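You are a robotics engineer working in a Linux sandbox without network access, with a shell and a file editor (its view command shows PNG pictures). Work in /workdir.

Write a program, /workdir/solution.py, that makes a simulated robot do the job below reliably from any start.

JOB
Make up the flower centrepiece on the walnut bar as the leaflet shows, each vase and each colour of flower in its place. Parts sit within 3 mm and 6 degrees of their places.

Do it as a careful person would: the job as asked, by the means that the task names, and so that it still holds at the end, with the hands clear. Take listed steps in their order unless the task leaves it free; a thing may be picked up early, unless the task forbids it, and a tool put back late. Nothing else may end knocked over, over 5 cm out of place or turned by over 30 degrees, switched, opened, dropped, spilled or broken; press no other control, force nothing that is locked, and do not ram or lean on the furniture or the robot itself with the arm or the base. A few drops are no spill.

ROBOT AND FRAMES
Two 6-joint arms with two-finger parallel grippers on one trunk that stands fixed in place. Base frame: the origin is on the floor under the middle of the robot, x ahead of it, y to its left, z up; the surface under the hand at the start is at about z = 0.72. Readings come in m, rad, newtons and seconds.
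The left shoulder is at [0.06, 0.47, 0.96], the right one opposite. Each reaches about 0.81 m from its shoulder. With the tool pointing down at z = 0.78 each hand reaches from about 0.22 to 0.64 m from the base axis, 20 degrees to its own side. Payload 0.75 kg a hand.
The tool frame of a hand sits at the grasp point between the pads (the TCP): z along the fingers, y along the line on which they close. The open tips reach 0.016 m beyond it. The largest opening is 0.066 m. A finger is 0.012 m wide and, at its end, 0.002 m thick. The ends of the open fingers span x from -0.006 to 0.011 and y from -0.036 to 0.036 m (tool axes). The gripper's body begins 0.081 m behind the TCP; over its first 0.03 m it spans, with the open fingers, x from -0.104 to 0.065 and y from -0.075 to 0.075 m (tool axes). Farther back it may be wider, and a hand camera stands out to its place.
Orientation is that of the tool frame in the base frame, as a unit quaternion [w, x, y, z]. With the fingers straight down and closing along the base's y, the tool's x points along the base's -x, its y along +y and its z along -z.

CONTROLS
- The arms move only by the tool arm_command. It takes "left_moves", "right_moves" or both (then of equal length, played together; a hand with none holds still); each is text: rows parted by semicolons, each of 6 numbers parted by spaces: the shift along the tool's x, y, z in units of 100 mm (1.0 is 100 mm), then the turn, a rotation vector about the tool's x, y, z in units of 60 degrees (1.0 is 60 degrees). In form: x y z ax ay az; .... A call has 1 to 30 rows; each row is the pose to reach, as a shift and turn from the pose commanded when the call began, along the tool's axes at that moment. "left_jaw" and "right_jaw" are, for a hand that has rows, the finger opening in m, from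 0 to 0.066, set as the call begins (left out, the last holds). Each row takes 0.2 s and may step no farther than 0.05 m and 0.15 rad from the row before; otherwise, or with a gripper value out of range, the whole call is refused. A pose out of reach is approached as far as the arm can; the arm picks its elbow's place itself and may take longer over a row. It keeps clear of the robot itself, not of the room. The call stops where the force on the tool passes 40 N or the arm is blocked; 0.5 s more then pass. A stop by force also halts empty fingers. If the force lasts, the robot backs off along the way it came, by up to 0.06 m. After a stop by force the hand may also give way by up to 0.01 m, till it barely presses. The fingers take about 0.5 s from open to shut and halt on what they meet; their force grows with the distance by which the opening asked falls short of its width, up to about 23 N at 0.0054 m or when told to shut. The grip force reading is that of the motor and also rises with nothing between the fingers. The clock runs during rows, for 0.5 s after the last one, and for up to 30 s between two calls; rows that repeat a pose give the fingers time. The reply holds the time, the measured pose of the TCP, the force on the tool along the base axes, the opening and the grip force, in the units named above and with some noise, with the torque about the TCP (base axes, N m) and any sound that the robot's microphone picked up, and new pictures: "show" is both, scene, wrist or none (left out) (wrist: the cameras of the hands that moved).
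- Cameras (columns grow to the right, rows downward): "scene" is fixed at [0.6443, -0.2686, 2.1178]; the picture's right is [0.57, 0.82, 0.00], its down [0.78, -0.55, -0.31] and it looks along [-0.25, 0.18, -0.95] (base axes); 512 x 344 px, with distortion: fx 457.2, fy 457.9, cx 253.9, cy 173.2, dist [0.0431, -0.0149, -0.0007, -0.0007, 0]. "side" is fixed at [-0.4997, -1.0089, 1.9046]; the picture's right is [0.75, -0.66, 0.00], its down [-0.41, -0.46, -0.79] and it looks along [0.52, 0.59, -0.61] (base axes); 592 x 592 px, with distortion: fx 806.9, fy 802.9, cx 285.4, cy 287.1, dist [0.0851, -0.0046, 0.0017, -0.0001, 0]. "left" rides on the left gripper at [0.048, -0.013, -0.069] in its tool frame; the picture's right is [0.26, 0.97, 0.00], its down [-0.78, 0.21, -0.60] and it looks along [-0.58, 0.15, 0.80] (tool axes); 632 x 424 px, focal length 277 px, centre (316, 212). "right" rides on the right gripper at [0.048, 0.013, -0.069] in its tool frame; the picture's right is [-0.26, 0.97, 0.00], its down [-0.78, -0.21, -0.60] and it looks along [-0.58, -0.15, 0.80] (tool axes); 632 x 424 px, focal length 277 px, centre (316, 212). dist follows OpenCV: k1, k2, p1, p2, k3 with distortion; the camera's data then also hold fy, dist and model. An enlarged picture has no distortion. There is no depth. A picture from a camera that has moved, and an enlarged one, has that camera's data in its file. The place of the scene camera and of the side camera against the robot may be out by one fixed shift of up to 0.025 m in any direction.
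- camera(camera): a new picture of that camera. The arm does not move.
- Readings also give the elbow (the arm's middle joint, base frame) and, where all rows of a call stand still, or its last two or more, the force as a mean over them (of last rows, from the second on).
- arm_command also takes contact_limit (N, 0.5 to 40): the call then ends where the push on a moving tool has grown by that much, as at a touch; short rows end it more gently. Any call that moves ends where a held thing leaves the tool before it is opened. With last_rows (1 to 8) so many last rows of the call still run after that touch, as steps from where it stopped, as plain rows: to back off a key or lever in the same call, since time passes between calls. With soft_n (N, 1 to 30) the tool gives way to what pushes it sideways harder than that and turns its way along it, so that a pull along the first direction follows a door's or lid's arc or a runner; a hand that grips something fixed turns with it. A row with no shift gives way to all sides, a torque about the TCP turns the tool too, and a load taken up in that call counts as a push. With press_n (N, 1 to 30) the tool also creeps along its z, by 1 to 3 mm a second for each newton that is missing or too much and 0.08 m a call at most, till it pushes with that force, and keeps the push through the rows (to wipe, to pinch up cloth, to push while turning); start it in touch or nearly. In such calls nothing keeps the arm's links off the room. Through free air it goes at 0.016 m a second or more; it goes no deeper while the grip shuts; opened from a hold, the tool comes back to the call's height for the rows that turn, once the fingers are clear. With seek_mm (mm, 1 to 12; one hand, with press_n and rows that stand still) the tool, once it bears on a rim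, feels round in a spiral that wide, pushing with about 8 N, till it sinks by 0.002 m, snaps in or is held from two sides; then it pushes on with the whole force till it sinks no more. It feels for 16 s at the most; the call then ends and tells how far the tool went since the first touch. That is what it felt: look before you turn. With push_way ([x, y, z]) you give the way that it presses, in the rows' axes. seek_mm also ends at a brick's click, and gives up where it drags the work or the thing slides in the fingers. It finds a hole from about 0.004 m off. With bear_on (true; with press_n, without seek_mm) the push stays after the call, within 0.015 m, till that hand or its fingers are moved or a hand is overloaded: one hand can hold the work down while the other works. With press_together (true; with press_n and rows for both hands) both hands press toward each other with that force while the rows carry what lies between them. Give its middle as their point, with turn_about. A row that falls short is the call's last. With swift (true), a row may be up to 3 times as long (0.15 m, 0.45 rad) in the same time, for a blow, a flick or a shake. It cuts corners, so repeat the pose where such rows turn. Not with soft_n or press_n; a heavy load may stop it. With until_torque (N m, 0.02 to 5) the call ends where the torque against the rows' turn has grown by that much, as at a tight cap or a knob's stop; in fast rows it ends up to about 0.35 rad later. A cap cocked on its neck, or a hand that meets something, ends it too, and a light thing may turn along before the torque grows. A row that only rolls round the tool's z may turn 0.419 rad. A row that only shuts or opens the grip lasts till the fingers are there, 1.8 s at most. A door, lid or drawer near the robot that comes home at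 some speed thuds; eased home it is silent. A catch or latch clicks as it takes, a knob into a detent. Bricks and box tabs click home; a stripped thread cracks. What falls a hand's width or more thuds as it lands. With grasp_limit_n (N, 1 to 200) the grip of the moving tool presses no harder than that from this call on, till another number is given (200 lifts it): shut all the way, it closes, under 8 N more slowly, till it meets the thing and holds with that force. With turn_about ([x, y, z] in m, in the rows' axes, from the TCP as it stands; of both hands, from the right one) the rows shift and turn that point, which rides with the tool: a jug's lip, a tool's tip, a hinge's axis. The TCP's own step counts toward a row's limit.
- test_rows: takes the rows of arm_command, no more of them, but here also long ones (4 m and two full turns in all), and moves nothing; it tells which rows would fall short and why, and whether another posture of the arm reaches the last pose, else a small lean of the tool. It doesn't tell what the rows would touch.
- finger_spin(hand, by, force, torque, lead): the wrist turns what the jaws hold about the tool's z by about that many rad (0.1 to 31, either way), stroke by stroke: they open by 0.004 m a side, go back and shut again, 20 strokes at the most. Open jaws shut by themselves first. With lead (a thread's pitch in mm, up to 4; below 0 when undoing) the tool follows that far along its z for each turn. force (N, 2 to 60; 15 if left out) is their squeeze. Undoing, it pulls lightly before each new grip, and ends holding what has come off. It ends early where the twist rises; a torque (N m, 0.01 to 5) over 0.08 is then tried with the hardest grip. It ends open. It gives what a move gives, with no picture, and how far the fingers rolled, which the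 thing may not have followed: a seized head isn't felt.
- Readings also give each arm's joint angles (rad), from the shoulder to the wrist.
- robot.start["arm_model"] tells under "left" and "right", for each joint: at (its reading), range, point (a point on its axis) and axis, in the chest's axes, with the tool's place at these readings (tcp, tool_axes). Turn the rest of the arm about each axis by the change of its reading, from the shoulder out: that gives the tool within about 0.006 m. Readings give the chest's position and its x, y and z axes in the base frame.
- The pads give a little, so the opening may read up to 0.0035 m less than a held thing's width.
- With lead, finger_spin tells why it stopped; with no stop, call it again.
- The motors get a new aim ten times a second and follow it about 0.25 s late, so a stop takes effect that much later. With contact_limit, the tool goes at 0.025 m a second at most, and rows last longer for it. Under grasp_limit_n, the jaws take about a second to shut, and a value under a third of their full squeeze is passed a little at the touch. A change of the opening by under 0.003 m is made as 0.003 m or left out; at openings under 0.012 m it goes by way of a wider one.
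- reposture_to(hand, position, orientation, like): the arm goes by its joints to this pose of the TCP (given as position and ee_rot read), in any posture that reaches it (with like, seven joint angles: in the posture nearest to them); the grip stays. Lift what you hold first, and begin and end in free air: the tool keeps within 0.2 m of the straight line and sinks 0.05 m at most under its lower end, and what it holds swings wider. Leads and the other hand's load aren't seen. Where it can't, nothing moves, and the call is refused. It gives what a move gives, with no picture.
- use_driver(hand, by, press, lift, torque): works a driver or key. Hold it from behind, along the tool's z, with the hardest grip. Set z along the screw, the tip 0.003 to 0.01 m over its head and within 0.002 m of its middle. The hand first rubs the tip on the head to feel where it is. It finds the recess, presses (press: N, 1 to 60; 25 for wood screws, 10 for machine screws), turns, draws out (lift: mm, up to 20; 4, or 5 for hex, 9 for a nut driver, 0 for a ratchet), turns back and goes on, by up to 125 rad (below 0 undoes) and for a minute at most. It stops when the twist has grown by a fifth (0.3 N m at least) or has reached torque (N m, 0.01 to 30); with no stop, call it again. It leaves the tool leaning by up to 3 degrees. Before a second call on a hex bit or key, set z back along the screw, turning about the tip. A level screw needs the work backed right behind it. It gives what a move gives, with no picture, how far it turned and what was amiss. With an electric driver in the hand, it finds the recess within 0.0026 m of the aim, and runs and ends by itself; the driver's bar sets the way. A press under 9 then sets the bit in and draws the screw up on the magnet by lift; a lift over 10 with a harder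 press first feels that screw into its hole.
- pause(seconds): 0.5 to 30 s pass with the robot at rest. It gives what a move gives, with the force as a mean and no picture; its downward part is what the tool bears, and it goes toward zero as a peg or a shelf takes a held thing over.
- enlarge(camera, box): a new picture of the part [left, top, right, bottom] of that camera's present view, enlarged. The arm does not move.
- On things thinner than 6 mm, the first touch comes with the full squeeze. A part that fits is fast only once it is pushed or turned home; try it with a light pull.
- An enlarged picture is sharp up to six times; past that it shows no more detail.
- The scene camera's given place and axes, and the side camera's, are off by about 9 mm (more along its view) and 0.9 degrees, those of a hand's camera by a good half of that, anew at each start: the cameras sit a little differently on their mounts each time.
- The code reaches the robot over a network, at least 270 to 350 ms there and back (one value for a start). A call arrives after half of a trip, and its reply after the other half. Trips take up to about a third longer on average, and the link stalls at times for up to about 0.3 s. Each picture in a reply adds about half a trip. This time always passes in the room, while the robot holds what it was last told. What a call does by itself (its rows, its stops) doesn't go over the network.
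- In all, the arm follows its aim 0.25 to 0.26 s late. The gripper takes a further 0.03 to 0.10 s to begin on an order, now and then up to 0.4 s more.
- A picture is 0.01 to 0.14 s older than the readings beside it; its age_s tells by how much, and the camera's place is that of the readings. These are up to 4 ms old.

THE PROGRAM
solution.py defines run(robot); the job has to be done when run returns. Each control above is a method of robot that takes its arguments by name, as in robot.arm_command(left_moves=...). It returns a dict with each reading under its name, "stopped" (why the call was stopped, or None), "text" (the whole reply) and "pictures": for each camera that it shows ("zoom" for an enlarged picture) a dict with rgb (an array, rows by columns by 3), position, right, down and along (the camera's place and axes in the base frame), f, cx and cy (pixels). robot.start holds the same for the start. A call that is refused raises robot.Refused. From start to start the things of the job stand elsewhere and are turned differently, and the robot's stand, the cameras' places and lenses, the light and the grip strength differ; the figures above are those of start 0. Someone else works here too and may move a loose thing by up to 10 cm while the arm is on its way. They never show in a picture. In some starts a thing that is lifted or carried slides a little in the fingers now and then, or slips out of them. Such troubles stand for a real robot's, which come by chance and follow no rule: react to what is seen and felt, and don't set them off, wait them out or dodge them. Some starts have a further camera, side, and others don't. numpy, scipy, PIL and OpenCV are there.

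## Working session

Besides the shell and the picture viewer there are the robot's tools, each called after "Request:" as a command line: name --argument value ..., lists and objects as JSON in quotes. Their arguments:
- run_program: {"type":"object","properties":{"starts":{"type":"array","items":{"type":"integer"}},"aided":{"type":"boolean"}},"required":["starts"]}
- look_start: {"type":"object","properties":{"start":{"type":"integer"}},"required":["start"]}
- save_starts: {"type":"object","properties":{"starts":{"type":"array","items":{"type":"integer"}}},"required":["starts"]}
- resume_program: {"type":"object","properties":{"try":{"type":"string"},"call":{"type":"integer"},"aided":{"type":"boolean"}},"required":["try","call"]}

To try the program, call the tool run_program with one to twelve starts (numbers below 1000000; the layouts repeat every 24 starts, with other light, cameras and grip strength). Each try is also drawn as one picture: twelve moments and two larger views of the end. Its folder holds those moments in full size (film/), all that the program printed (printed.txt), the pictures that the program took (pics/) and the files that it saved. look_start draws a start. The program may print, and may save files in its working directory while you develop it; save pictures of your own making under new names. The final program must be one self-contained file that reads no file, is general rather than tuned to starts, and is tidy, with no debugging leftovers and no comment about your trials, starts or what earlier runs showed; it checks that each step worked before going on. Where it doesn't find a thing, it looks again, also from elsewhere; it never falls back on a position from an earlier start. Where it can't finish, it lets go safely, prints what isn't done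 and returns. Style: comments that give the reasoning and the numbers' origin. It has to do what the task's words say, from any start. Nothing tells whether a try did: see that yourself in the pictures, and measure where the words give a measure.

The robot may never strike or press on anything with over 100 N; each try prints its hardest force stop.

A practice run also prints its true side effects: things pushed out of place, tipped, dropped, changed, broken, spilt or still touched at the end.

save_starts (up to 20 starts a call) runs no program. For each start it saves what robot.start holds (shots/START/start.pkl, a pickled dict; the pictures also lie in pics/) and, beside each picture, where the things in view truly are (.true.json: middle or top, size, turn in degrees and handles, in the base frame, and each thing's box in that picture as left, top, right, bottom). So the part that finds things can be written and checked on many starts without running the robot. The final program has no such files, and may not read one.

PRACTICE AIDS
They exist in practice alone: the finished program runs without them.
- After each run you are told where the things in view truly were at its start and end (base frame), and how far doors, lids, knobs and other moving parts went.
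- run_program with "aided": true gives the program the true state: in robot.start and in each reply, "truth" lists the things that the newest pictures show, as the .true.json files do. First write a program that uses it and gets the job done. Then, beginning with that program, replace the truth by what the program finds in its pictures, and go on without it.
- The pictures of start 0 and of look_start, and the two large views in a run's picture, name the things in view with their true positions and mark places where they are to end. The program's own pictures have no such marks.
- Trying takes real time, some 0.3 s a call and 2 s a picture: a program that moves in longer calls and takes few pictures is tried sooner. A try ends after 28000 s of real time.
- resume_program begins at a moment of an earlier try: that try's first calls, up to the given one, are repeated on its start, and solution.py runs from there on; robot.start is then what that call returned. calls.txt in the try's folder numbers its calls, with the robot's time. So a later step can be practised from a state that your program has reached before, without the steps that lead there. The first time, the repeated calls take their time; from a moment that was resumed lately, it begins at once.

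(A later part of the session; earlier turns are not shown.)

```bash
cd /workdir && cat src/c_view.py src/d_things.py | grep -v '#DBG$'
```

```text
# --------------------------------------------------------------------- pictures and edge fits

# One side of an edge counts as the lighter by either of two mixtures of red, green and blue.  The
# olive stems have less blue than what is behind them, even the green block, but before the dark
# robot they only stand out by being greener.
LIGHTER = np.array([[0.15, 0.15, 0.95], [0.55, -0.6, 0.6]], np.float32).T
NEAR, WIDE = (4, 3, 2, 2), (10, 6, 4, 3, 2, 2)  # reaches in pixels, for a fit that starts 1 mm or 3 mm off


def firm(spread):
    """The information matrix of unknowns with these spreads."""
    return np.diag(np.asarray(spread, float) ** -2)


class View:
    """A picture with its camera.  For a hand's camera, arm and joints tell where it was."""

    firmness = firm([0.0007] * 3 + [0.002] * 3)  # how well its pose is known after the calibration

    def __init__(self, picture, arm=None):
        self.rgb = np.asarray(picture["rgb"])
        self.eye = np.array(picture["position"], float)
        u, _, vt = np.linalg.svd(np.array([picture["right"], picture["down"], picture["along"]]).T)
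        self.axes = u @ vt
        self.focal = np.array([picture["f"], picture.get("fy", picture["f"])], float)
        self.centre = np.array([picture["cx"], picture["cy"]]) - 0.5  # pixel centres are whole
        self.lens = picture.get("dist")
        self.smooth = cv2.GaussianBlur(self.rgb.astype(np.float32), (0, 0), 0.7)
        self.arm = arm
        if arm:
            self.joints, self.width = arm.joints.copy(), arm.width
            _, _, tcp, axes = links(self.joints)
            self.on_tool = axes.T @ (self.eye - tcp - arm.mount), axes.T @ self.axes
            self.eye, self.axes = self.placed(arm.calibration)

    def placed(self, calibration):
        _, _, tcp, axes = links(self.joints + calibration[:6])
        eye = self.arm.mount + calibration[6:9] + tcp + axes @ (self.on_tool[0] + calibration[9:12])
        return eye, axes @ from_rotvec(calibration[12:]) @ self.on_tool[1]

    def at(self, eye, axes):
        other = copy.copy(self)
        other.eye, other.axes = eye, axes
        return other

    def by_green(self):
        """The same view in greys, the darker the greener: a stem shows even on walnut, grain does not."""
        other = copy.copy(self)
        excess = np.log(self.smooth + 12) @ np.array([-1, 2, -1], np.float32)
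        other.smooth = np.dstack([160 * np.exp(-0.25 * np.clip(excess, -0.1, 0.8))] * 3)
        return other

    def nudged(self, x):
        return self.at(self.eye + x[:3], from_rotvec(x[3:6]) @ self.axes)

    def project(self, points):
        d = (points - self.eye) @ self.axes
        p = d[..., :2] / np.maximum(d[..., 2:], 1e-3)
        if self.lens is not None:
            k1, k2, p1, p2 = self.lens[:4]
            r2 = np.minimum(np.sum(p ** 2, -1, keepdims=True), 2.0)
            p = p * (1 + k1 * r2 + k2 * r2 ** 2 + 2 * (p @ [p2, p1])[..., None]) + r2 * [p2, p1]
        return p * self.focal + self.centre

    def inside(self, pixels, border=3):
        return np.all((pixels > border) & (pixels < np.array(self.rgb.shape[1::-1]) - 1 - border), -1)

    def scale(self, point):
        """Pixels to a metre at that point."""
        return self.focal[0] / max((point - self.eye) @ self.axes[:, 2], 0.03)

    def box_around(self, point, size):
        """The part of the picture that shows a ball of that size; at most six times enlarged."""
        whole = np.array(self.rgb.shape[1::-1])
        half = whole / 2 * np.clip(size * self.scale(point) / whole[1], 1 / 6, 1)
        middle = np.clip(self.project(point), half, whole - half)
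        return np.round(np.r_[middle - half, middle + half]).astype(int).tolist()

    def plan(self, xs, ys, z, image=None):
        """The picture as seen from above on the level z; rows run along xs, columns along ys."""
        pixels = np.array([self.project(grid([x], ys, [z])) for x in xs], np.float32)
        return sample(self.smooth if image is None else image, pixels), self.inside(pixels, 1)


def sample(image, pixels):
    """Interpolated values at an array of pixels of any shape."""
    flat = pixels.reshape(-1, 2).astype(np.float32)
    padded = np.vstack([flat, np.zeros((-len(flat) % 1024, 2), np.float32)]).reshape(-1, 1024, 2)
    values = cv2.remap(image, padded, None, cv2.INTER_LINEAR, borderMode=cv2.BORDER_REPLICATE)
    return values.reshape((-1,) + image.shape[2:])[:len(flat)].reshape(pixels.shape[:-1] + image.shape[2:])


class Outline:
    """Points on a thing's edges.  At each: the edge's direction, the way out of the thing,
    whether the picture gets lighter (+1) or darker (-1) that way or either (0), and whether
    the edge faces the camera."""

    def __init__(self, pieces):
        columns = zip(*[(p, np.broadcast_to(t, p.shape), np.broadcast_to(o, p.shape),
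                         np.broadcast_to(s, len(p)), np.broadcast_to(f, len(p))) for p, t, o, s, f in pieces])
        self.points, self.along, self.out, self.step, self.facing = map(np.concatenate, columns)

    def in_picture(self, view):
        pixels = view.project(self.points)
        across = unit((view.project(self.points + 1e-4 * self.along) - pixels)[:, ::-1] * [1, -1])
        outward = np.sum((view.project(self.points + 1e-4 * self.out) - pixels) * across, 1)
        return pixels, across * np.where(outward < 0, -1, 1)[:, None]


def find_edges(view, pixels, across, step, reach):
    """The best colour edge within reach pixels of each point, and whether there is one."""
    s = np.arange(-reach - 1.5, reach + 1.51, 0.5)
    line = pixels[:, None] + across[:, None] * s[:, None]
    side = across[:, None, ::-1] * [1, -1]
    profile = np.mean([sample(view.smooth, line + k * side) for k in (-1.5, 0, 1.5)], 0)
    change = profile[:, 2:] - profile[:, :-2]
    strength = norm(change) * np.any(step[:, None, None] * (change @ LIGHTER) >= 0, -1)
    left, middle, right = strength[:, :-2], strength[:, 1:-1], strength[:, 2:]
    s = s[2:-2]
    score = np.sqrt(middle) * (middle > left) * (middle >= right) * np.exp(-0.5 * (s / reach) ** 2)
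    best = (np.arange(len(pixels)), score.argmax(1))
    a, b, c = left[best], middle[best], right[best]
    shift = s[best[1]] + np.clip(0.25 * (a - c) / np.minimum(a - 2 * b + c, -1e-6), -0.5, 0.5)
    return pixels + across * shift[:, None], (score[best] > 0) & (b > 2.5)  # grain stays below 2.5


class Sight:
    """One thing in one picture, as a function of the unknowns with the given indices.

    model(x) gives the view and the thing; hidden(points) tells which points are covered.
    """

    def __init__(self, model, unknowns, hidden=None):
        self.model, self.unknowns, self.hidden = model, list(unknowns), hidden
        self.seen = None

    def match(self, x, reach):
        """Pair each point that is in sight with an edge."""
        view, thing = self.model(x)
        outline = thing.outline(view.eye)
        pixels, across = outline.in_picture(view)
        if self.seen is None or self.hidden is None:
            self.seen = ~self.hidden(outline.points) if self.hidden else np.ones(len(pixels), bool)
        self.shown = self.seen & outline.facing & view.inside(pixels)
        edges, found = find_edges(view, pixels, across, outline.step, reach)
        self.used = self.shown & found
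        self.edges, self.across = edges[self.used], across[self.used]

    def misses(self, x):
        view, thing = self.model(x)
        return np.sum((view.project(thing.outline(view.eye).points[self.used]) - self.edges) * self.across, 1)

    def agreement(self, x):
        """How many of the points in sight have an edge within a pixel, and how many there are."""
        return int(np.sum(abs(self.misses(x)) < 1.0)), int(self.shown.sum())


def fit(sights, prior, reaches, start=0.0):
    """Pull outlines onto the pictures' edges, which are sought within each of the reaches in turn
    (robust Gauss-Newton; prior is the information matrix of the unknowns, about zero).

    Neighbouring points share their errors, so each counts as if good to only one pixel.
    Returns the unknowns and their information matrix.
    """
    x = np.zeros(len(prior)) + start
    for reach in reaches:
        linear = []
        for sight in sights:
            if reach:
                sight.match(x, reach)
            miss = sight.misses(x)
            slope = np.zeros((len(miss), len(x)))
            for i in sight.unknowns:
                slope[:, i] = (sight.misses(x + 1e-5 * (np.arange(len(x)) == i)) - miss) / 1e-5
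            linear.append((miss, slope))
        miss, slope = map(np.concatenate, zip(*linear))
        step = np.zeros(len(x))
        for softness in (0.5, 0.35, 0.25, 0.25):
            weight = 1 / (1 + ((miss + slope @ step) / (softness * (reach or 2))) ** 2)
            information = slope.T @ (slope * weight[:, None]) + prior
            step = -np.linalg.solve(information, slope.T @ (weight * miss) + prior @ x)
        x += step
    return x, information


def fit_near_or_far(sights, prior):
    """Fit to the nearest edges, which cannot stray, and if few agree, also to those farther off.

    Returns how many points agreed and were shown, the unknowns, and their information matrix.
    """
    fits = []
    for reaches in (NEAR, WIDE):
        x, information = fit(sights, prior, reaches)
        fits.append((*np.sum([sight.agreement(x) for sight in sights], 0), x, information))
        if fits[-1][0] > 0.9 * fits[-1][1]:
            break
    return max(fits, key=lambda f: f[0])


def edge_directions(view, blur=1.0):
    """At each pixel the direction of the edge there, of length 1 at a clear edge and 0 where there
    is none: first with its angle doubled, so that light on dark is the same as dark on light, then
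    twice pointing to the lighter side."""
    picture = np.log(cv2.GaussianBlur(view.smooth, (0, 0), blur) + 20)
    gx, gy = (cv2.Sobel(picture, cv2.CV_32F, *order) / 8 for order in ((1, 0), (0, 1)))
    size = np.sum(gx ** 2 + gy ** 2, -1) + (0.015 / blur) ** 2
    return (np.dstack([np.sum(gx ** 2 - gy ** 2, -1), np.sum(2 * gx * gy, -1)]) / size[..., None],
            np.dstack([gx @ LIGHTER, gy @ LIGHTER]) / np.sqrt(size[..., None]))


def edge_scores(view, directions, outline, keep, shifts, toll=0.0):
    """For each shift of an outline, how many of the points to keep lie along an edge, less a toll
    for each of them that is in the picture."""
    keep = keep & outline.facing
    if not keep.any():
        return np.zeros(len(shifts))
    (x, y), step = outline.in_picture(view)[1][keep].T, outline.step[keep]
    pixels = view.project(outline.points[keep] + shifts[:, None])
    doubled, lighter = (np.moveaxis(sample(image, pixels), -1, 0) for image in directions)
    scores = np.where(step == 0, doubled[0] * (x ** 2 - y ** 2) + doubled[1] * 2 * x * y,
                      np.max(step * (lighter[:2] * x + lighter[2:] * y), 0))
    return np.sum((scores - toll) * view.inside(pixels), 1)


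# ---------------------------------------------------------------------------------- the things

# The bar, measured in enlarged pictures.  Its x runs from the leaflet's left to its right, its
# y away from the robot: seven vase sockets at the back, three cup sockets in front.
BAR_HALF = np.array([0.185, 0.060, 0.015])
BAR_TOP = TABLE + 0.030
SOCKETS = np.array([[0.052 * k, 0.028, 0] for k in range(-3, 4)] + [[0.104 * k, -0.026, 0] for k in (-1, 0, 1)])
SOCKET_RADII = [0.0134] * 7 + [0.0234] * 3
MIDDLE_CUP = 8


def box_distance(points, middle, axes, half):
    d = abs((points - middle) @ axes) - half
    return norm(np.maximum(d, 0)) + np.minimum(d.max(-1), 0)


class Bar:
    """The walnut bar, lying on the table."""

    def __init__(self, x, y, yaw, filled=()):
        self.place = np.array([x, y, yaw], float)
        self.axes = turn(2, yaw)
        self.top = np.array([x, y, BAR_TOP])
        self.ahead = yaw + np.pi / 2  # the bearing from its front to its back
        self.filled = filled  # sockets with a part in them, whose rims say nothing

    def moved(self, x):
        return Bar(*(self.place + x), self.filled)

    def socket(self, index):
        return self.top + self.axes @ SOCKETS[index]

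    def over_sockets(self):
        return self.top + SOCKETS @ self.axes.T + 0.003 * UP

    def outline(self, eye):
        """The rims of its sockets, and its edges."""
        pieces = []
        for index, radius in enumerate(SOCKET_RADII):
            out = ring(28 if index < 7 else 40) @ self.axes.T
            pieces.append((self.socket(index) + radius * out, out[:, [1, 0, 2]] * [-1, 1, 0], out,
                           1, index not in self.filled))
        for i, count in ((0, 22), (1, 64)):
            along = self.axes[:, 1 - i]
            run = np.linspace(-0.96, 0.96, count)[:, None] * BAR_HALF[1 - i] * along
            for out in (self.axes[:, i], -self.axes[:, i]):
                middle = self.top + BAR_HALF[i] * out
                # Where the side is in view, the top's edge lies between two faces of walnut and
                # the lighter table begins at the foot; elsewhere it begins at the top's edge.
                in_view = unit(eye - middle) @ out
                pieces.append((middle + run, along, out, int(in_view < 0), True))
                pieces.append((middle + run - 2 * BAR_HALF[2] * UP, along, out, 1, in_view > 0.06))
        return Outline(pieces)

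    def distance(self, points):
        return box_distance(points, self.top - BAR_HALF[2] * UP, self.axes, BAR_HALF)

    def probes(self, gap):
        """Pairs of points astride the edges, the first of each on the lighter side."""
        outline = self.outline(self.top + UP)
        points, out = outline.points[outline.facing][::2], outline.out[outline.facing][::2]
        return points + gap * out, points - gap * out


def lightness(view, blur):
    return np.log(cv2.GaussianBlur(view.rgb[..., 1].astype(np.float32), (0, 0), blur) + 10)


def spot_bar(view, filled=()):
    """Search the whole table for the bar: dark sockets in a slab that is darker than the table."""
    xs, ys = np.arange(0.15, 0.95, 0.002), np.arange(-0.6, 0.6, 0.002)
    picture, _ = view.plan(xs, ys, BAR_TOP, lightness(view, 0.7))
    slopes = [cv2.Sobel(picture, cv2.CV_32F, *order) / 8 for order in ((0, 1), (1, 0))]
    size = np.hypot(*slopes) + 0.03  # edges count by their direction, hardly by their contrast
    best = (-1.0, None)
    for yaw in np.radians(np.arange(-130, -49, 2)):
        outline = Bar(0, 0, yaw, filled).outline(UP * 2)
        keep = outline.facing
        cells = np.round(outline.points[keep, :2] / 0.002).astype(int) + 100
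        score = 0
        for i in (0, 1):
            kernel = np.zeros((201, 201), np.float32)
            np.add.at(kernel, tuple(cells.T), outline.out[keep, i] / keep.sum())
            score = score + cv2.filter2D(slopes[i] / size, -1, kernel, borderType=cv2.BORDER_CONSTANT)
        row, column = np.unravel_index(score.argmax(), score.shape)
        if score.max() > best[0]:
            best = (score.max(), Bar(xs[row], ys[column], yaw, filled))
    return best[1] if best[0] > 0.25 else None


def first_aim(view, bar, hidden):
    """A rough camera correction for an uncalibrated hand: slide the bar's pattern over the picture.

    The range covers 6 degrees of wrist error together with the scene camera's 35 mm.
    """
    picture = lightness(view, 1.5)
    light, dark = bar.probes(0.004)
    shifts = grid(*[np.arange(-72, 73, 3)] * 2)[:, None]
    open_air = (~hidden).astype(np.float32)
    best = (-np.inf,)
    for rise, roll in grid([-0.03, -0.015, 0, 0.015, 0.03], np.radians(np.arange(-8, 9, 2))):
        trial = view.nudged(np.r_[0, 0, rise, 0, 0, roll])
        a, b = trial.project(light) + shifts, trial.project(dark) + shifts
        contrast = np.clip(sample(picture, a) - sample(picture, b), -0.25, 0.25)
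        score = np.sum(contrast * sample(open_air, b) * view.inside(b), 1)
        if score.max() > best[0]:
            best = (score.max(), trial.project(dark) + shifts[score.argmax()])
    x, keep = np.zeros(6), view.inside(best[1])
    for _ in range(4):
        trials = [view.nudged(x + d).project(dark[keep]).ravel() for d in np.vstack([np.zeros(6), 1e-5 * np.eye(6)])]
        slope = (np.array(trials[1:]) - trials[0]).T / 1e-5
        hold = np.diag([1e5] * 3 + [1e3] * 3)
        x += np.linalg.solve(slope.T @ slope + hold, slope.T @ (best[1][keep].ravel() - trials[0]) - hold @ x)
    return x
```

```bash
cd /workdir && cat src/e_parts.py src/f_calib.py | grep -v '#DBG$'
```

```text
# Each kind of part as fitted to pictures from two sides: its radius, its height, the radius of
# its mouth, and the height of the chamfer round its foot.
SHAPES = {"tall": (0.013, 0.105, 0.009, 0.0), "short": (0.013, 0.075, 0.009, 0.0),
          "cup": (0.023, 0.0347, 0.0202, 0.0017), "tealight": (0.0191, 0.0162, 0.0, 0.0),
          "flower": (0.002, 0.134, 0.0, 0.0)}
HEAD_RADIUS, HEAD_HEIGHT = 0.021, 0.014
HEART_RADIUS, HEART_HEIGHT = 0.0057, 0.130
# The green cone under the petals: the height of its apex, how it widens, and the height of the petals.
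CALYX_APEX, CALYX_FLARE, PETALS = 0.1143, 0.89, 0.1235
BLOCK_TOP, BLOCK_FLOOR = TABLE + 0.040, TABLE + 0.008  # the flowers' block and the bottom of its holes
# The leaflet's steps: the kind of part, its colour, and the sockets that it goes to.
STEPS = [("tall", None, (1, 3, 5)), ("short", None, (0, 2, 4, 6)), ("cup", None, (7, 8, 9)),
         ("tealight", None, (7, 8, 9)), ("flower", "red", (3, 1, 5)), ("flower", "yellow", (0, 6)),
         ("flower", "white", (2, 4))]


def missing(parts):
    """The kinds and colours of which the leaflet needs more than these parts."""
    have = collections.Counter((part.kind, part.colour) for part in parts)
    return [(kind, colour) for kind, colour, places in STEPS if have[kind, colour] < len(places)]


def cylinder_distance(points, foot, axis, radius, low, high):
    along = (points - foot) @ axis
    out = np.sqrt(np.maximum(np.sum((points - foot) ** 2, -1) - along ** 2, 0)) - radius
    beyond = np.maximum(low - along, along - high)
    return np.hypot(np.maximum(out, 0), np.maximum(beyond, 0)) + np.minimum(np.maximum(out, beyond), 0)


class Part:
    """A vase, cup, tealight or flower: a cylinder from its foot along its axis."""

    def __init__(self, kind, foot, axis=UP, colour=None):
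        self.kind, self.colour, self.name = kind, colour, object()
        self.foot, self.axis = np.array(foot, float), np.array(axis, float)
        self.radius, self.height, self.mouth, self.chamfer = SHAPES[kind]
        self.sunk = 0.0  # how much of its lower end is out of sight in a hole
        self.place = None  # the socket that it stands in or over, once it is put there
        self.seated = False  # whether it was seen to sit there as it should
        self.lost = False  # whether it has turned out not to be where it is noted
        self.stray = False  # whether it has fallen, so that only the hands can measure it

    @property
    def top(self):
        return self.foot + self.height * self.axis

    @property
    def middle(self):
        return self.foot + self.height / 2 * self.axis

    def way_out(self):
        """The shift that takes it out of its hole, or off what it lies on."""
        return (self.sunk + 0.013) * (self.axis if self.sunk else UP)

    def at(self, foot, axis):
        other = copy.copy(self)
        other.foot, other.axis = foot, axis
        return other

    def flipped(self):
        return self.at(self.top, -self.axis)

    def tipped(self, angles, height):
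        """Tipped by two small angles about the point at that height of its axis."""
        axis = unit(self.axis + frame_about(self.axis)[:, :2] @ angles)
        return self.at(self.foot + (self.axis - axis) * height, axis)

    def moved(self, x):
        """Shifted by x[:3], and tipped about its middle by x[3:5]."""
        return self.at(self.foot + x[:3], self.axis).tipped(x[3:5], self.height / 2)

    def distance(self, points):
        d = cylinder_distance(points, self.foot, self.axis, self.radius, 0, self.height)
        if self.kind == "flower":
            d = np.minimum(d, cylinder_distance(points, self.foot, self.axis, HEAD_RADIUS,
                                                self.height - HEAD_HEIGHT, self.height))
        return d

    def outline(self, eye):
        """Its two flanks as seen from the eye, and its ends."""
        flower = self.kind == "flower"
        offset = eye - self.foot
        rise = offset @ self.axis
        toward = unit(offset - rise * self.axis)
        side, away = np.cross(self.axis, toward), max(offset @ toward, 1e-4)
        cos = min(self.radius / away, 1.0)  # of the angle at which the eye's rays graze it
        heights = np.arange(0.003, self.height - (0.019 if flower else 0.002), 0.002)
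        shown = (heights > self.sunk + 0.002) & (cos < 0.7)
        if flower:
            depth = self.height - HEAD_HEIGHT - heights  # under the head, whose rim hides what is behind it
            shown &= depth * (away - HEAD_RADIUS) > (rise - self.height + HEAD_HEIGHT) * HEAD_RADIUS
        pieces = []
        for sign in (1, -1):
            out = cos * toward + sign * np.sqrt(1 - cos ** 2) * side
            flank = self.foot + self.radius * out + heights[:, None] * self.axis
            pieces.append((flank, self.axis, out, int(flower), shown))
        return Outline(pieces + (self.flower_ends if flower else self.rims)(toward, side, away, rise))

    def flower_ends(self, toward, side, away, rise):
        """The calyx; then the stem's round end, and the heart, a ball flattened to 0.68.  The eye is
        that far away from the axis and that high over the foot."""
        pieces, above = [], (rise - self.height) / away
        heights = np.linspace(0.0028, 0.0072, 7)[:, None]
        cos = np.clip(CALYX_FLARE * (rise - CALYX_APEX) / away, -1, 1)
        shown = (PETALS - CALYX_APEX - heights[:, 0]) * (away - HEAD_RADIUS) > (rise - PETALS) * HEAD_RADIUS
        for sign in (1, -1):
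            out = cos * toward + sign * np.sqrt(1 - cos ** 2) * side
            along = self.axis + CALYX_FLARE * out
            flank = self.foot + CALYX_APEX * self.axis + heights * along
            pieces.append((flank, along, out, 1, shown & (abs(cos) < 0.6)))
        balls = (self.radius, self.radius, 1.0, 12), (HEART_HEIGHT, HEART_RADIUS, 0.68, 44)
        for height, radius, flat, count in balls:
            squash = np.eye(3) + (flat - 1) * np.outer(self.axis, self.axis)
            up = unit(np.cross(np.linalg.solve(squash, away * toward + (rise - height) * self.axis), side))
            out = ring(count) @ np.array([side, up, 0 * up])
            along = ring(count) @ np.array([up, -side, 0 * up]) @ squash
            if flat == 1:
                shown = (out @ up < 0) & (self.sunk == 0)
            else:  # from low down the petals cover its lower half
                shown = (above > 0.6) | (above > 0.15) & (out @ up > 0.3)
            pieces.append((self.foot + height * self.axis + radius * out @ squash, along, out, int(flat == 1), shown))
        return pieces

    def rims(self, toward, side, away, rise):
        """The circles round the foot, the top and the mouth of a vase, cup or tealight."""
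        cos, above = min(self.radius / away, 1.0), (rise - self.height) / away
        out = ring(int(self.radius / 0.0004)) @ np.array([toward, side, self.axis])
        along, near = np.cross(self.axis, out), out @ toward > cos + 0.15
        vase = self.kind in ("tall", "short")  # whose top does not stand out against its near side
        pieces = [(self.foot + self.radius * out + self.chamfer * self.axis, along, out,
                   0, (near | (rise < 0)) & (self.sunk == 0)),
                  (self.top + (self.radius - 0.0002) * out - 0.0002 * self.axis, along, out,
                   0, ~near | (above > 0.2 and not vase) if above > 0 else near)]
        if vase:
            pieces.append((self.top + self.mouth * out, along, out, 0, above > 0.3))
        elif self.kind == "cup":  # its rounded rim ends inside 0.9 mm down, and it has a seam 8.4 mm down
            pieces.append((self.top + self.mouth * out - 0.0009 * self.axis, along, out,
                           0, (out @ toward < -0.4) & (above > 0.15)))
            pieces.append((self.top + self.radius * out - 0.0084 * self.axis, along, out, 0, out @ toward > cos + 0.35))
        return pieces


class Box:
    """The block, the leaflet, or anything else that is only to be kept clear of."""

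    def __init__(self, middle, axes, half):
        self.middle, self.axes, self.half = np.array(middle), axes, np.array(half)

    def distance(self, points):
        return box_distance(points, self.middle, self.axes, self.half)

    def corners(self):
        return self.middle + grid([-1, 1], [-1, 1], [-1, 1]) * self.half @ self.axes.T


# The gripper behind its fingers, in tool axes (middle, half size), measured in the other hand's
# pictures: the fingers' rail, the camera, the bracket on the other side, and the wrist.
HAND_BOXES = [([0.0025, 0, -0.087], [0.0225, 0.075, 0.019]), ([0.050, 0, -0.083], [0.015, 0.027, 0.020]),
              ([-0.06, 0, -0.112], [0.06, 0.025, 0.026]), ([0, 0, -0.17], [0.035, 0.04, 0.065])]
FINGER_TIP, FINGER_MIDDLE = 0.016, 0.0035  # where the fingers end along z, and where they lie along x


def finger_section(back):
    """Half the width and the thickness of a finger, that far back from its tip."""
    return np.minimum(0.005 + 0.42 * back, 0.031), np.minimum(0.002 + 0.39 * back, 0.026)


class Hand:
    """A gripper as something that stands in the way."""

    def __init__(self, tcp, axes, width, margin=0.0, boxes=HAND_BOXES):
        self.tcp, self.axes, self.width, self.margin, self.boxes = tcp, axes, width, margin, boxes

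    def distance(self, points):
        """To the two wedges that are its fingers, and to the boxes of its body."""
        p = (points - self.tcp) @ self.axes
        back, y = FINGER_TIP - p[..., 2], abs(p[..., 1]) - self.width / 2
        half, thick = finger_section(back)
        x = abs(p[..., 0] - FINGER_MIDDLE)
        d = np.max([-back, back - 0.084, -y, 0.93 * (y - thick), 0.93 * (x - half)], 0)
        for middle, size in self.boxes:
            d = np.minimum(d, box_distance(p, middle, np.eye(3), size) - self.margin)
        return d


def hand_points(width):
    """Points over the gripper's surface in tool axes, closest together near the finger tips."""
    points = []
    for back in (0, 0.004, 0.008, 0.013, 0.019, 0.026, 0.034, 0.043, 0.053, 0.063, 0.073, 0.083):
        half, thick = finger_section(back)
        section = grid(FINGER_MIDDLE + np.linspace(-half, half, 3 if back < 0.02 else 5),
                       [width / 2, width / 2 + thick], [FINGER_TIP - back])
        points += [section, section * [1, -1, 1]]
    for middle, size in HAND_BOXES:
        cells = grid(*[np.linspace(-1, 1, int(2 * s / 0.02) + 2) for s in size])
        points.append(middle + cells[abs(cells).max(1) == 1] * size)
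    return np.vstack(points)


def nearest(solids, points):
    return np.min([solid.distance(points) for solid in solids], 0)


def shadow(eye, solids, margin=0.002):
    """A test for points that the solids hide from the eye."""
    def hidden(points):
        ray, middle = eye - points, points.mean(0)
        steps = np.minimum(np.arange(0.002, 0.45, 0.004), norm(ray)[:, None] - 0.02)
        probes = points[:, None] + unit(ray)[:, None] * steps[..., None]
        line, spread = np.linspace(middle, eye, 40), norm(points - middle).max() + 0.012
        near = [solid for solid in solids if solid.distance(line).min() < spread]
        return nearest(near, probes).min(1) < margin if near else np.zeros(len(points), bool)
    return hidden


def finger_mask(view, margin):
    """The pixels of a hand's picture that its own fingers cover."""
    mask = np.zeros(view.rgb.shape[:2], np.uint8)
    tcp, axes = view.arm.pose(view.joints + view.arm.calibration[:6])
    for sign in (1, -1):
        points = hand_points(view.width)[:200]
        points = tcp + points[(points[:, 1] * sign > 0) & (points[:, 2] > -0.06)] @ axes.T
        pixels = view.project(points[(points - view.eye) @ view.axes[:, 2] > 0.004])
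        hull = cv2.convexHull(np.clip(pixels, -5000, 5000).astype(np.int32))
        cv2.fillConvexPoly(mask, hull, 1)
        cv2.polylines(mask, [hull], True, 1, 2 * margin)
    return mask > 0


# -------------------------------------------------------------------------------- calibration

CAMERA_IN_TOOL = np.array([0.048, 0, -0.069])
FREE_CAMERA = firm([0.03] * 3 + [0.1] * 3)  # a prior that leaves a camera's pose to the picture


def camera_ahead(arm, q):
    """Where the hand's camera would be in these postures, and which way it would look."""
    tcp, axes = arm.pose(q)
    return tcp + axes @ (CAMERA_IN_TOOL - [0, 0.013 * arm.out, 0]), axes @ unit(np.array([-0.58, 0.15 * arm.out, 0.80]))


def calibration_postures(arm, bar, count):
    """Postures high over everything from which the bar is in full view, as unlike as possible.

    The first looks straight at the bar with the fingers down, which is the easiest to recognise.
    """
    chance = np.random.default_rng(0)
    tcp = bar.top + chance.uniform([-0.36, -0.3, 0.185], [0.0, 0.3, 0.30], (6000, 3))
    bearing = bearing_of(bar.top - tcp)
    axes = tool_axes(bearing + chance.uniform(-1.3, 1.3, 6000), chance.uniform(-0.45, 0.65, 6000))
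    q = arm.solve(tcp, axes @ turn(0, chance.uniform(-0.4, 0.4, 6000)))
    eye, ahead = camera_ahead(arm, q)
    off_centre = angle_between(bar.top - eye, ahead)
    # The fingers cover the far half of the picture, so the bar has to lie on the near side.
    near_side = np.einsum("ni,nij->nj", unit(bar.top - eye), arm.pose(q)[1])[:, 0] > -0.5
    good = (arm.room(q) > 0.1) & (off_centre < 0.55) & near_side & (norm(bar.top - eye) < 0.42)
    good &= (abs(q[:, 3]) < 1.3) & (abs(q[:, 5]) < 2.0) & (arm.pose(q)[0][:, 1] * arm.out > -0.15)
    q, ease = q[good], (off_centre + angle_between(axes[..., 2], -UP) + 2 * norm(bar.top - eye))[good]
    chosen = [q[ease.argmin()]]
    while len(chosen) < count:
        chosen.append(q[np.min([norm((q - c) * [3, 2, 1.5, 1, 1.5, 0.7]) for c in chosen], 0).argmax()])
    route = chosen[:1]
    rest = chosen[1:]
    while rest:
        route.append(rest.pop(int(np.argmin([norm(c - route[-1]) for c in rest]))))
    return route


class Calibration:
    """Both arms' calibrations (15 numbers each) and the bar's place (3), fitted to pictures of the bar."""

    def __init__(self, arms, bar):
        self.arms, self.first_guess = arms, bar
        self.x, self.sights = np.zeros(33), []

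    @property
    def bar(self):
        return self.first_guess.moved(self.x[30:])

    def add(self, view, hidden=None):
        """Match the bar with the camera's pose left free, and keep the picture if that works."""
        bar, mask = self.bar, finger_mask(view, 14)
        covered = mask.astype(np.float32)
        for search in (False, True):
            start = view.nudged(first_aim(view, bar, mask)) if search else view
            sight = Sight(lambda x: (start.nudged(x), bar), range(6),
                          hidden or (lambda points: sample(covered, start.project(points)) > 0))
            x, _ = fit([sight], FREE_CAMERA, (8, 6, 4, 3, 2, 2))
            agreed, shown = sight.agreement(x)
            if agreed > max(120, 0.68 * shown):
                own = 15 * self.arms.index(view.arm) + np.arange(15)
                sight.model = lambda x: (view.at(*view.placed(x[own])), self.first_guess.moved(x[30:]))
                sight.unknowns = list(own) + [30, 31, 32]
                self.sights.append(sight)
                self.adjust((0, 0))
                return True
        return False

    def adjust(self, reaches):
        prior = firm(np.r_[CALIBRATION_SPREAD, CALIBRATION_SPREAD, 0.02, 0.02, 0.03])
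        self.x, _ = fit(self.sights, prior, reaches, self.x)
        for i, arm in enumerate(self.arms):
            arm.calibration = self.x[15 * i:15 * i + 15]

    def settle(self):
        """Match all pictures anew; returns the bar's true place."""
        self.adjust((0, 2, 2))
        agreed, shown = np.sum([sight.agreement(self.x) for sight in self.sights], 0)
        if agreed < 0.6 * shown:
            raise Setback("the pictures of the bar do not agree")
        return self.bar

    def from_above(self):
        """Show the bar to each hand from postures that are safe while nothing else is known."""
        for arm in self.arms:
            kept = 0
            for q in calibration_postures(arm, self.bar, 9):
                arm.follow(arm.swing(arm.q, q, count=int(abs(q - arm.q).max() / 0.15) + 3))
                kept += self.add(arm.look())
            arm.follow(arm.swing(arm.q, arm.parked()))
            if kept < 6:
                raise Setback("too few pictures of the bar to calibrate on")
        return self.settle()
```

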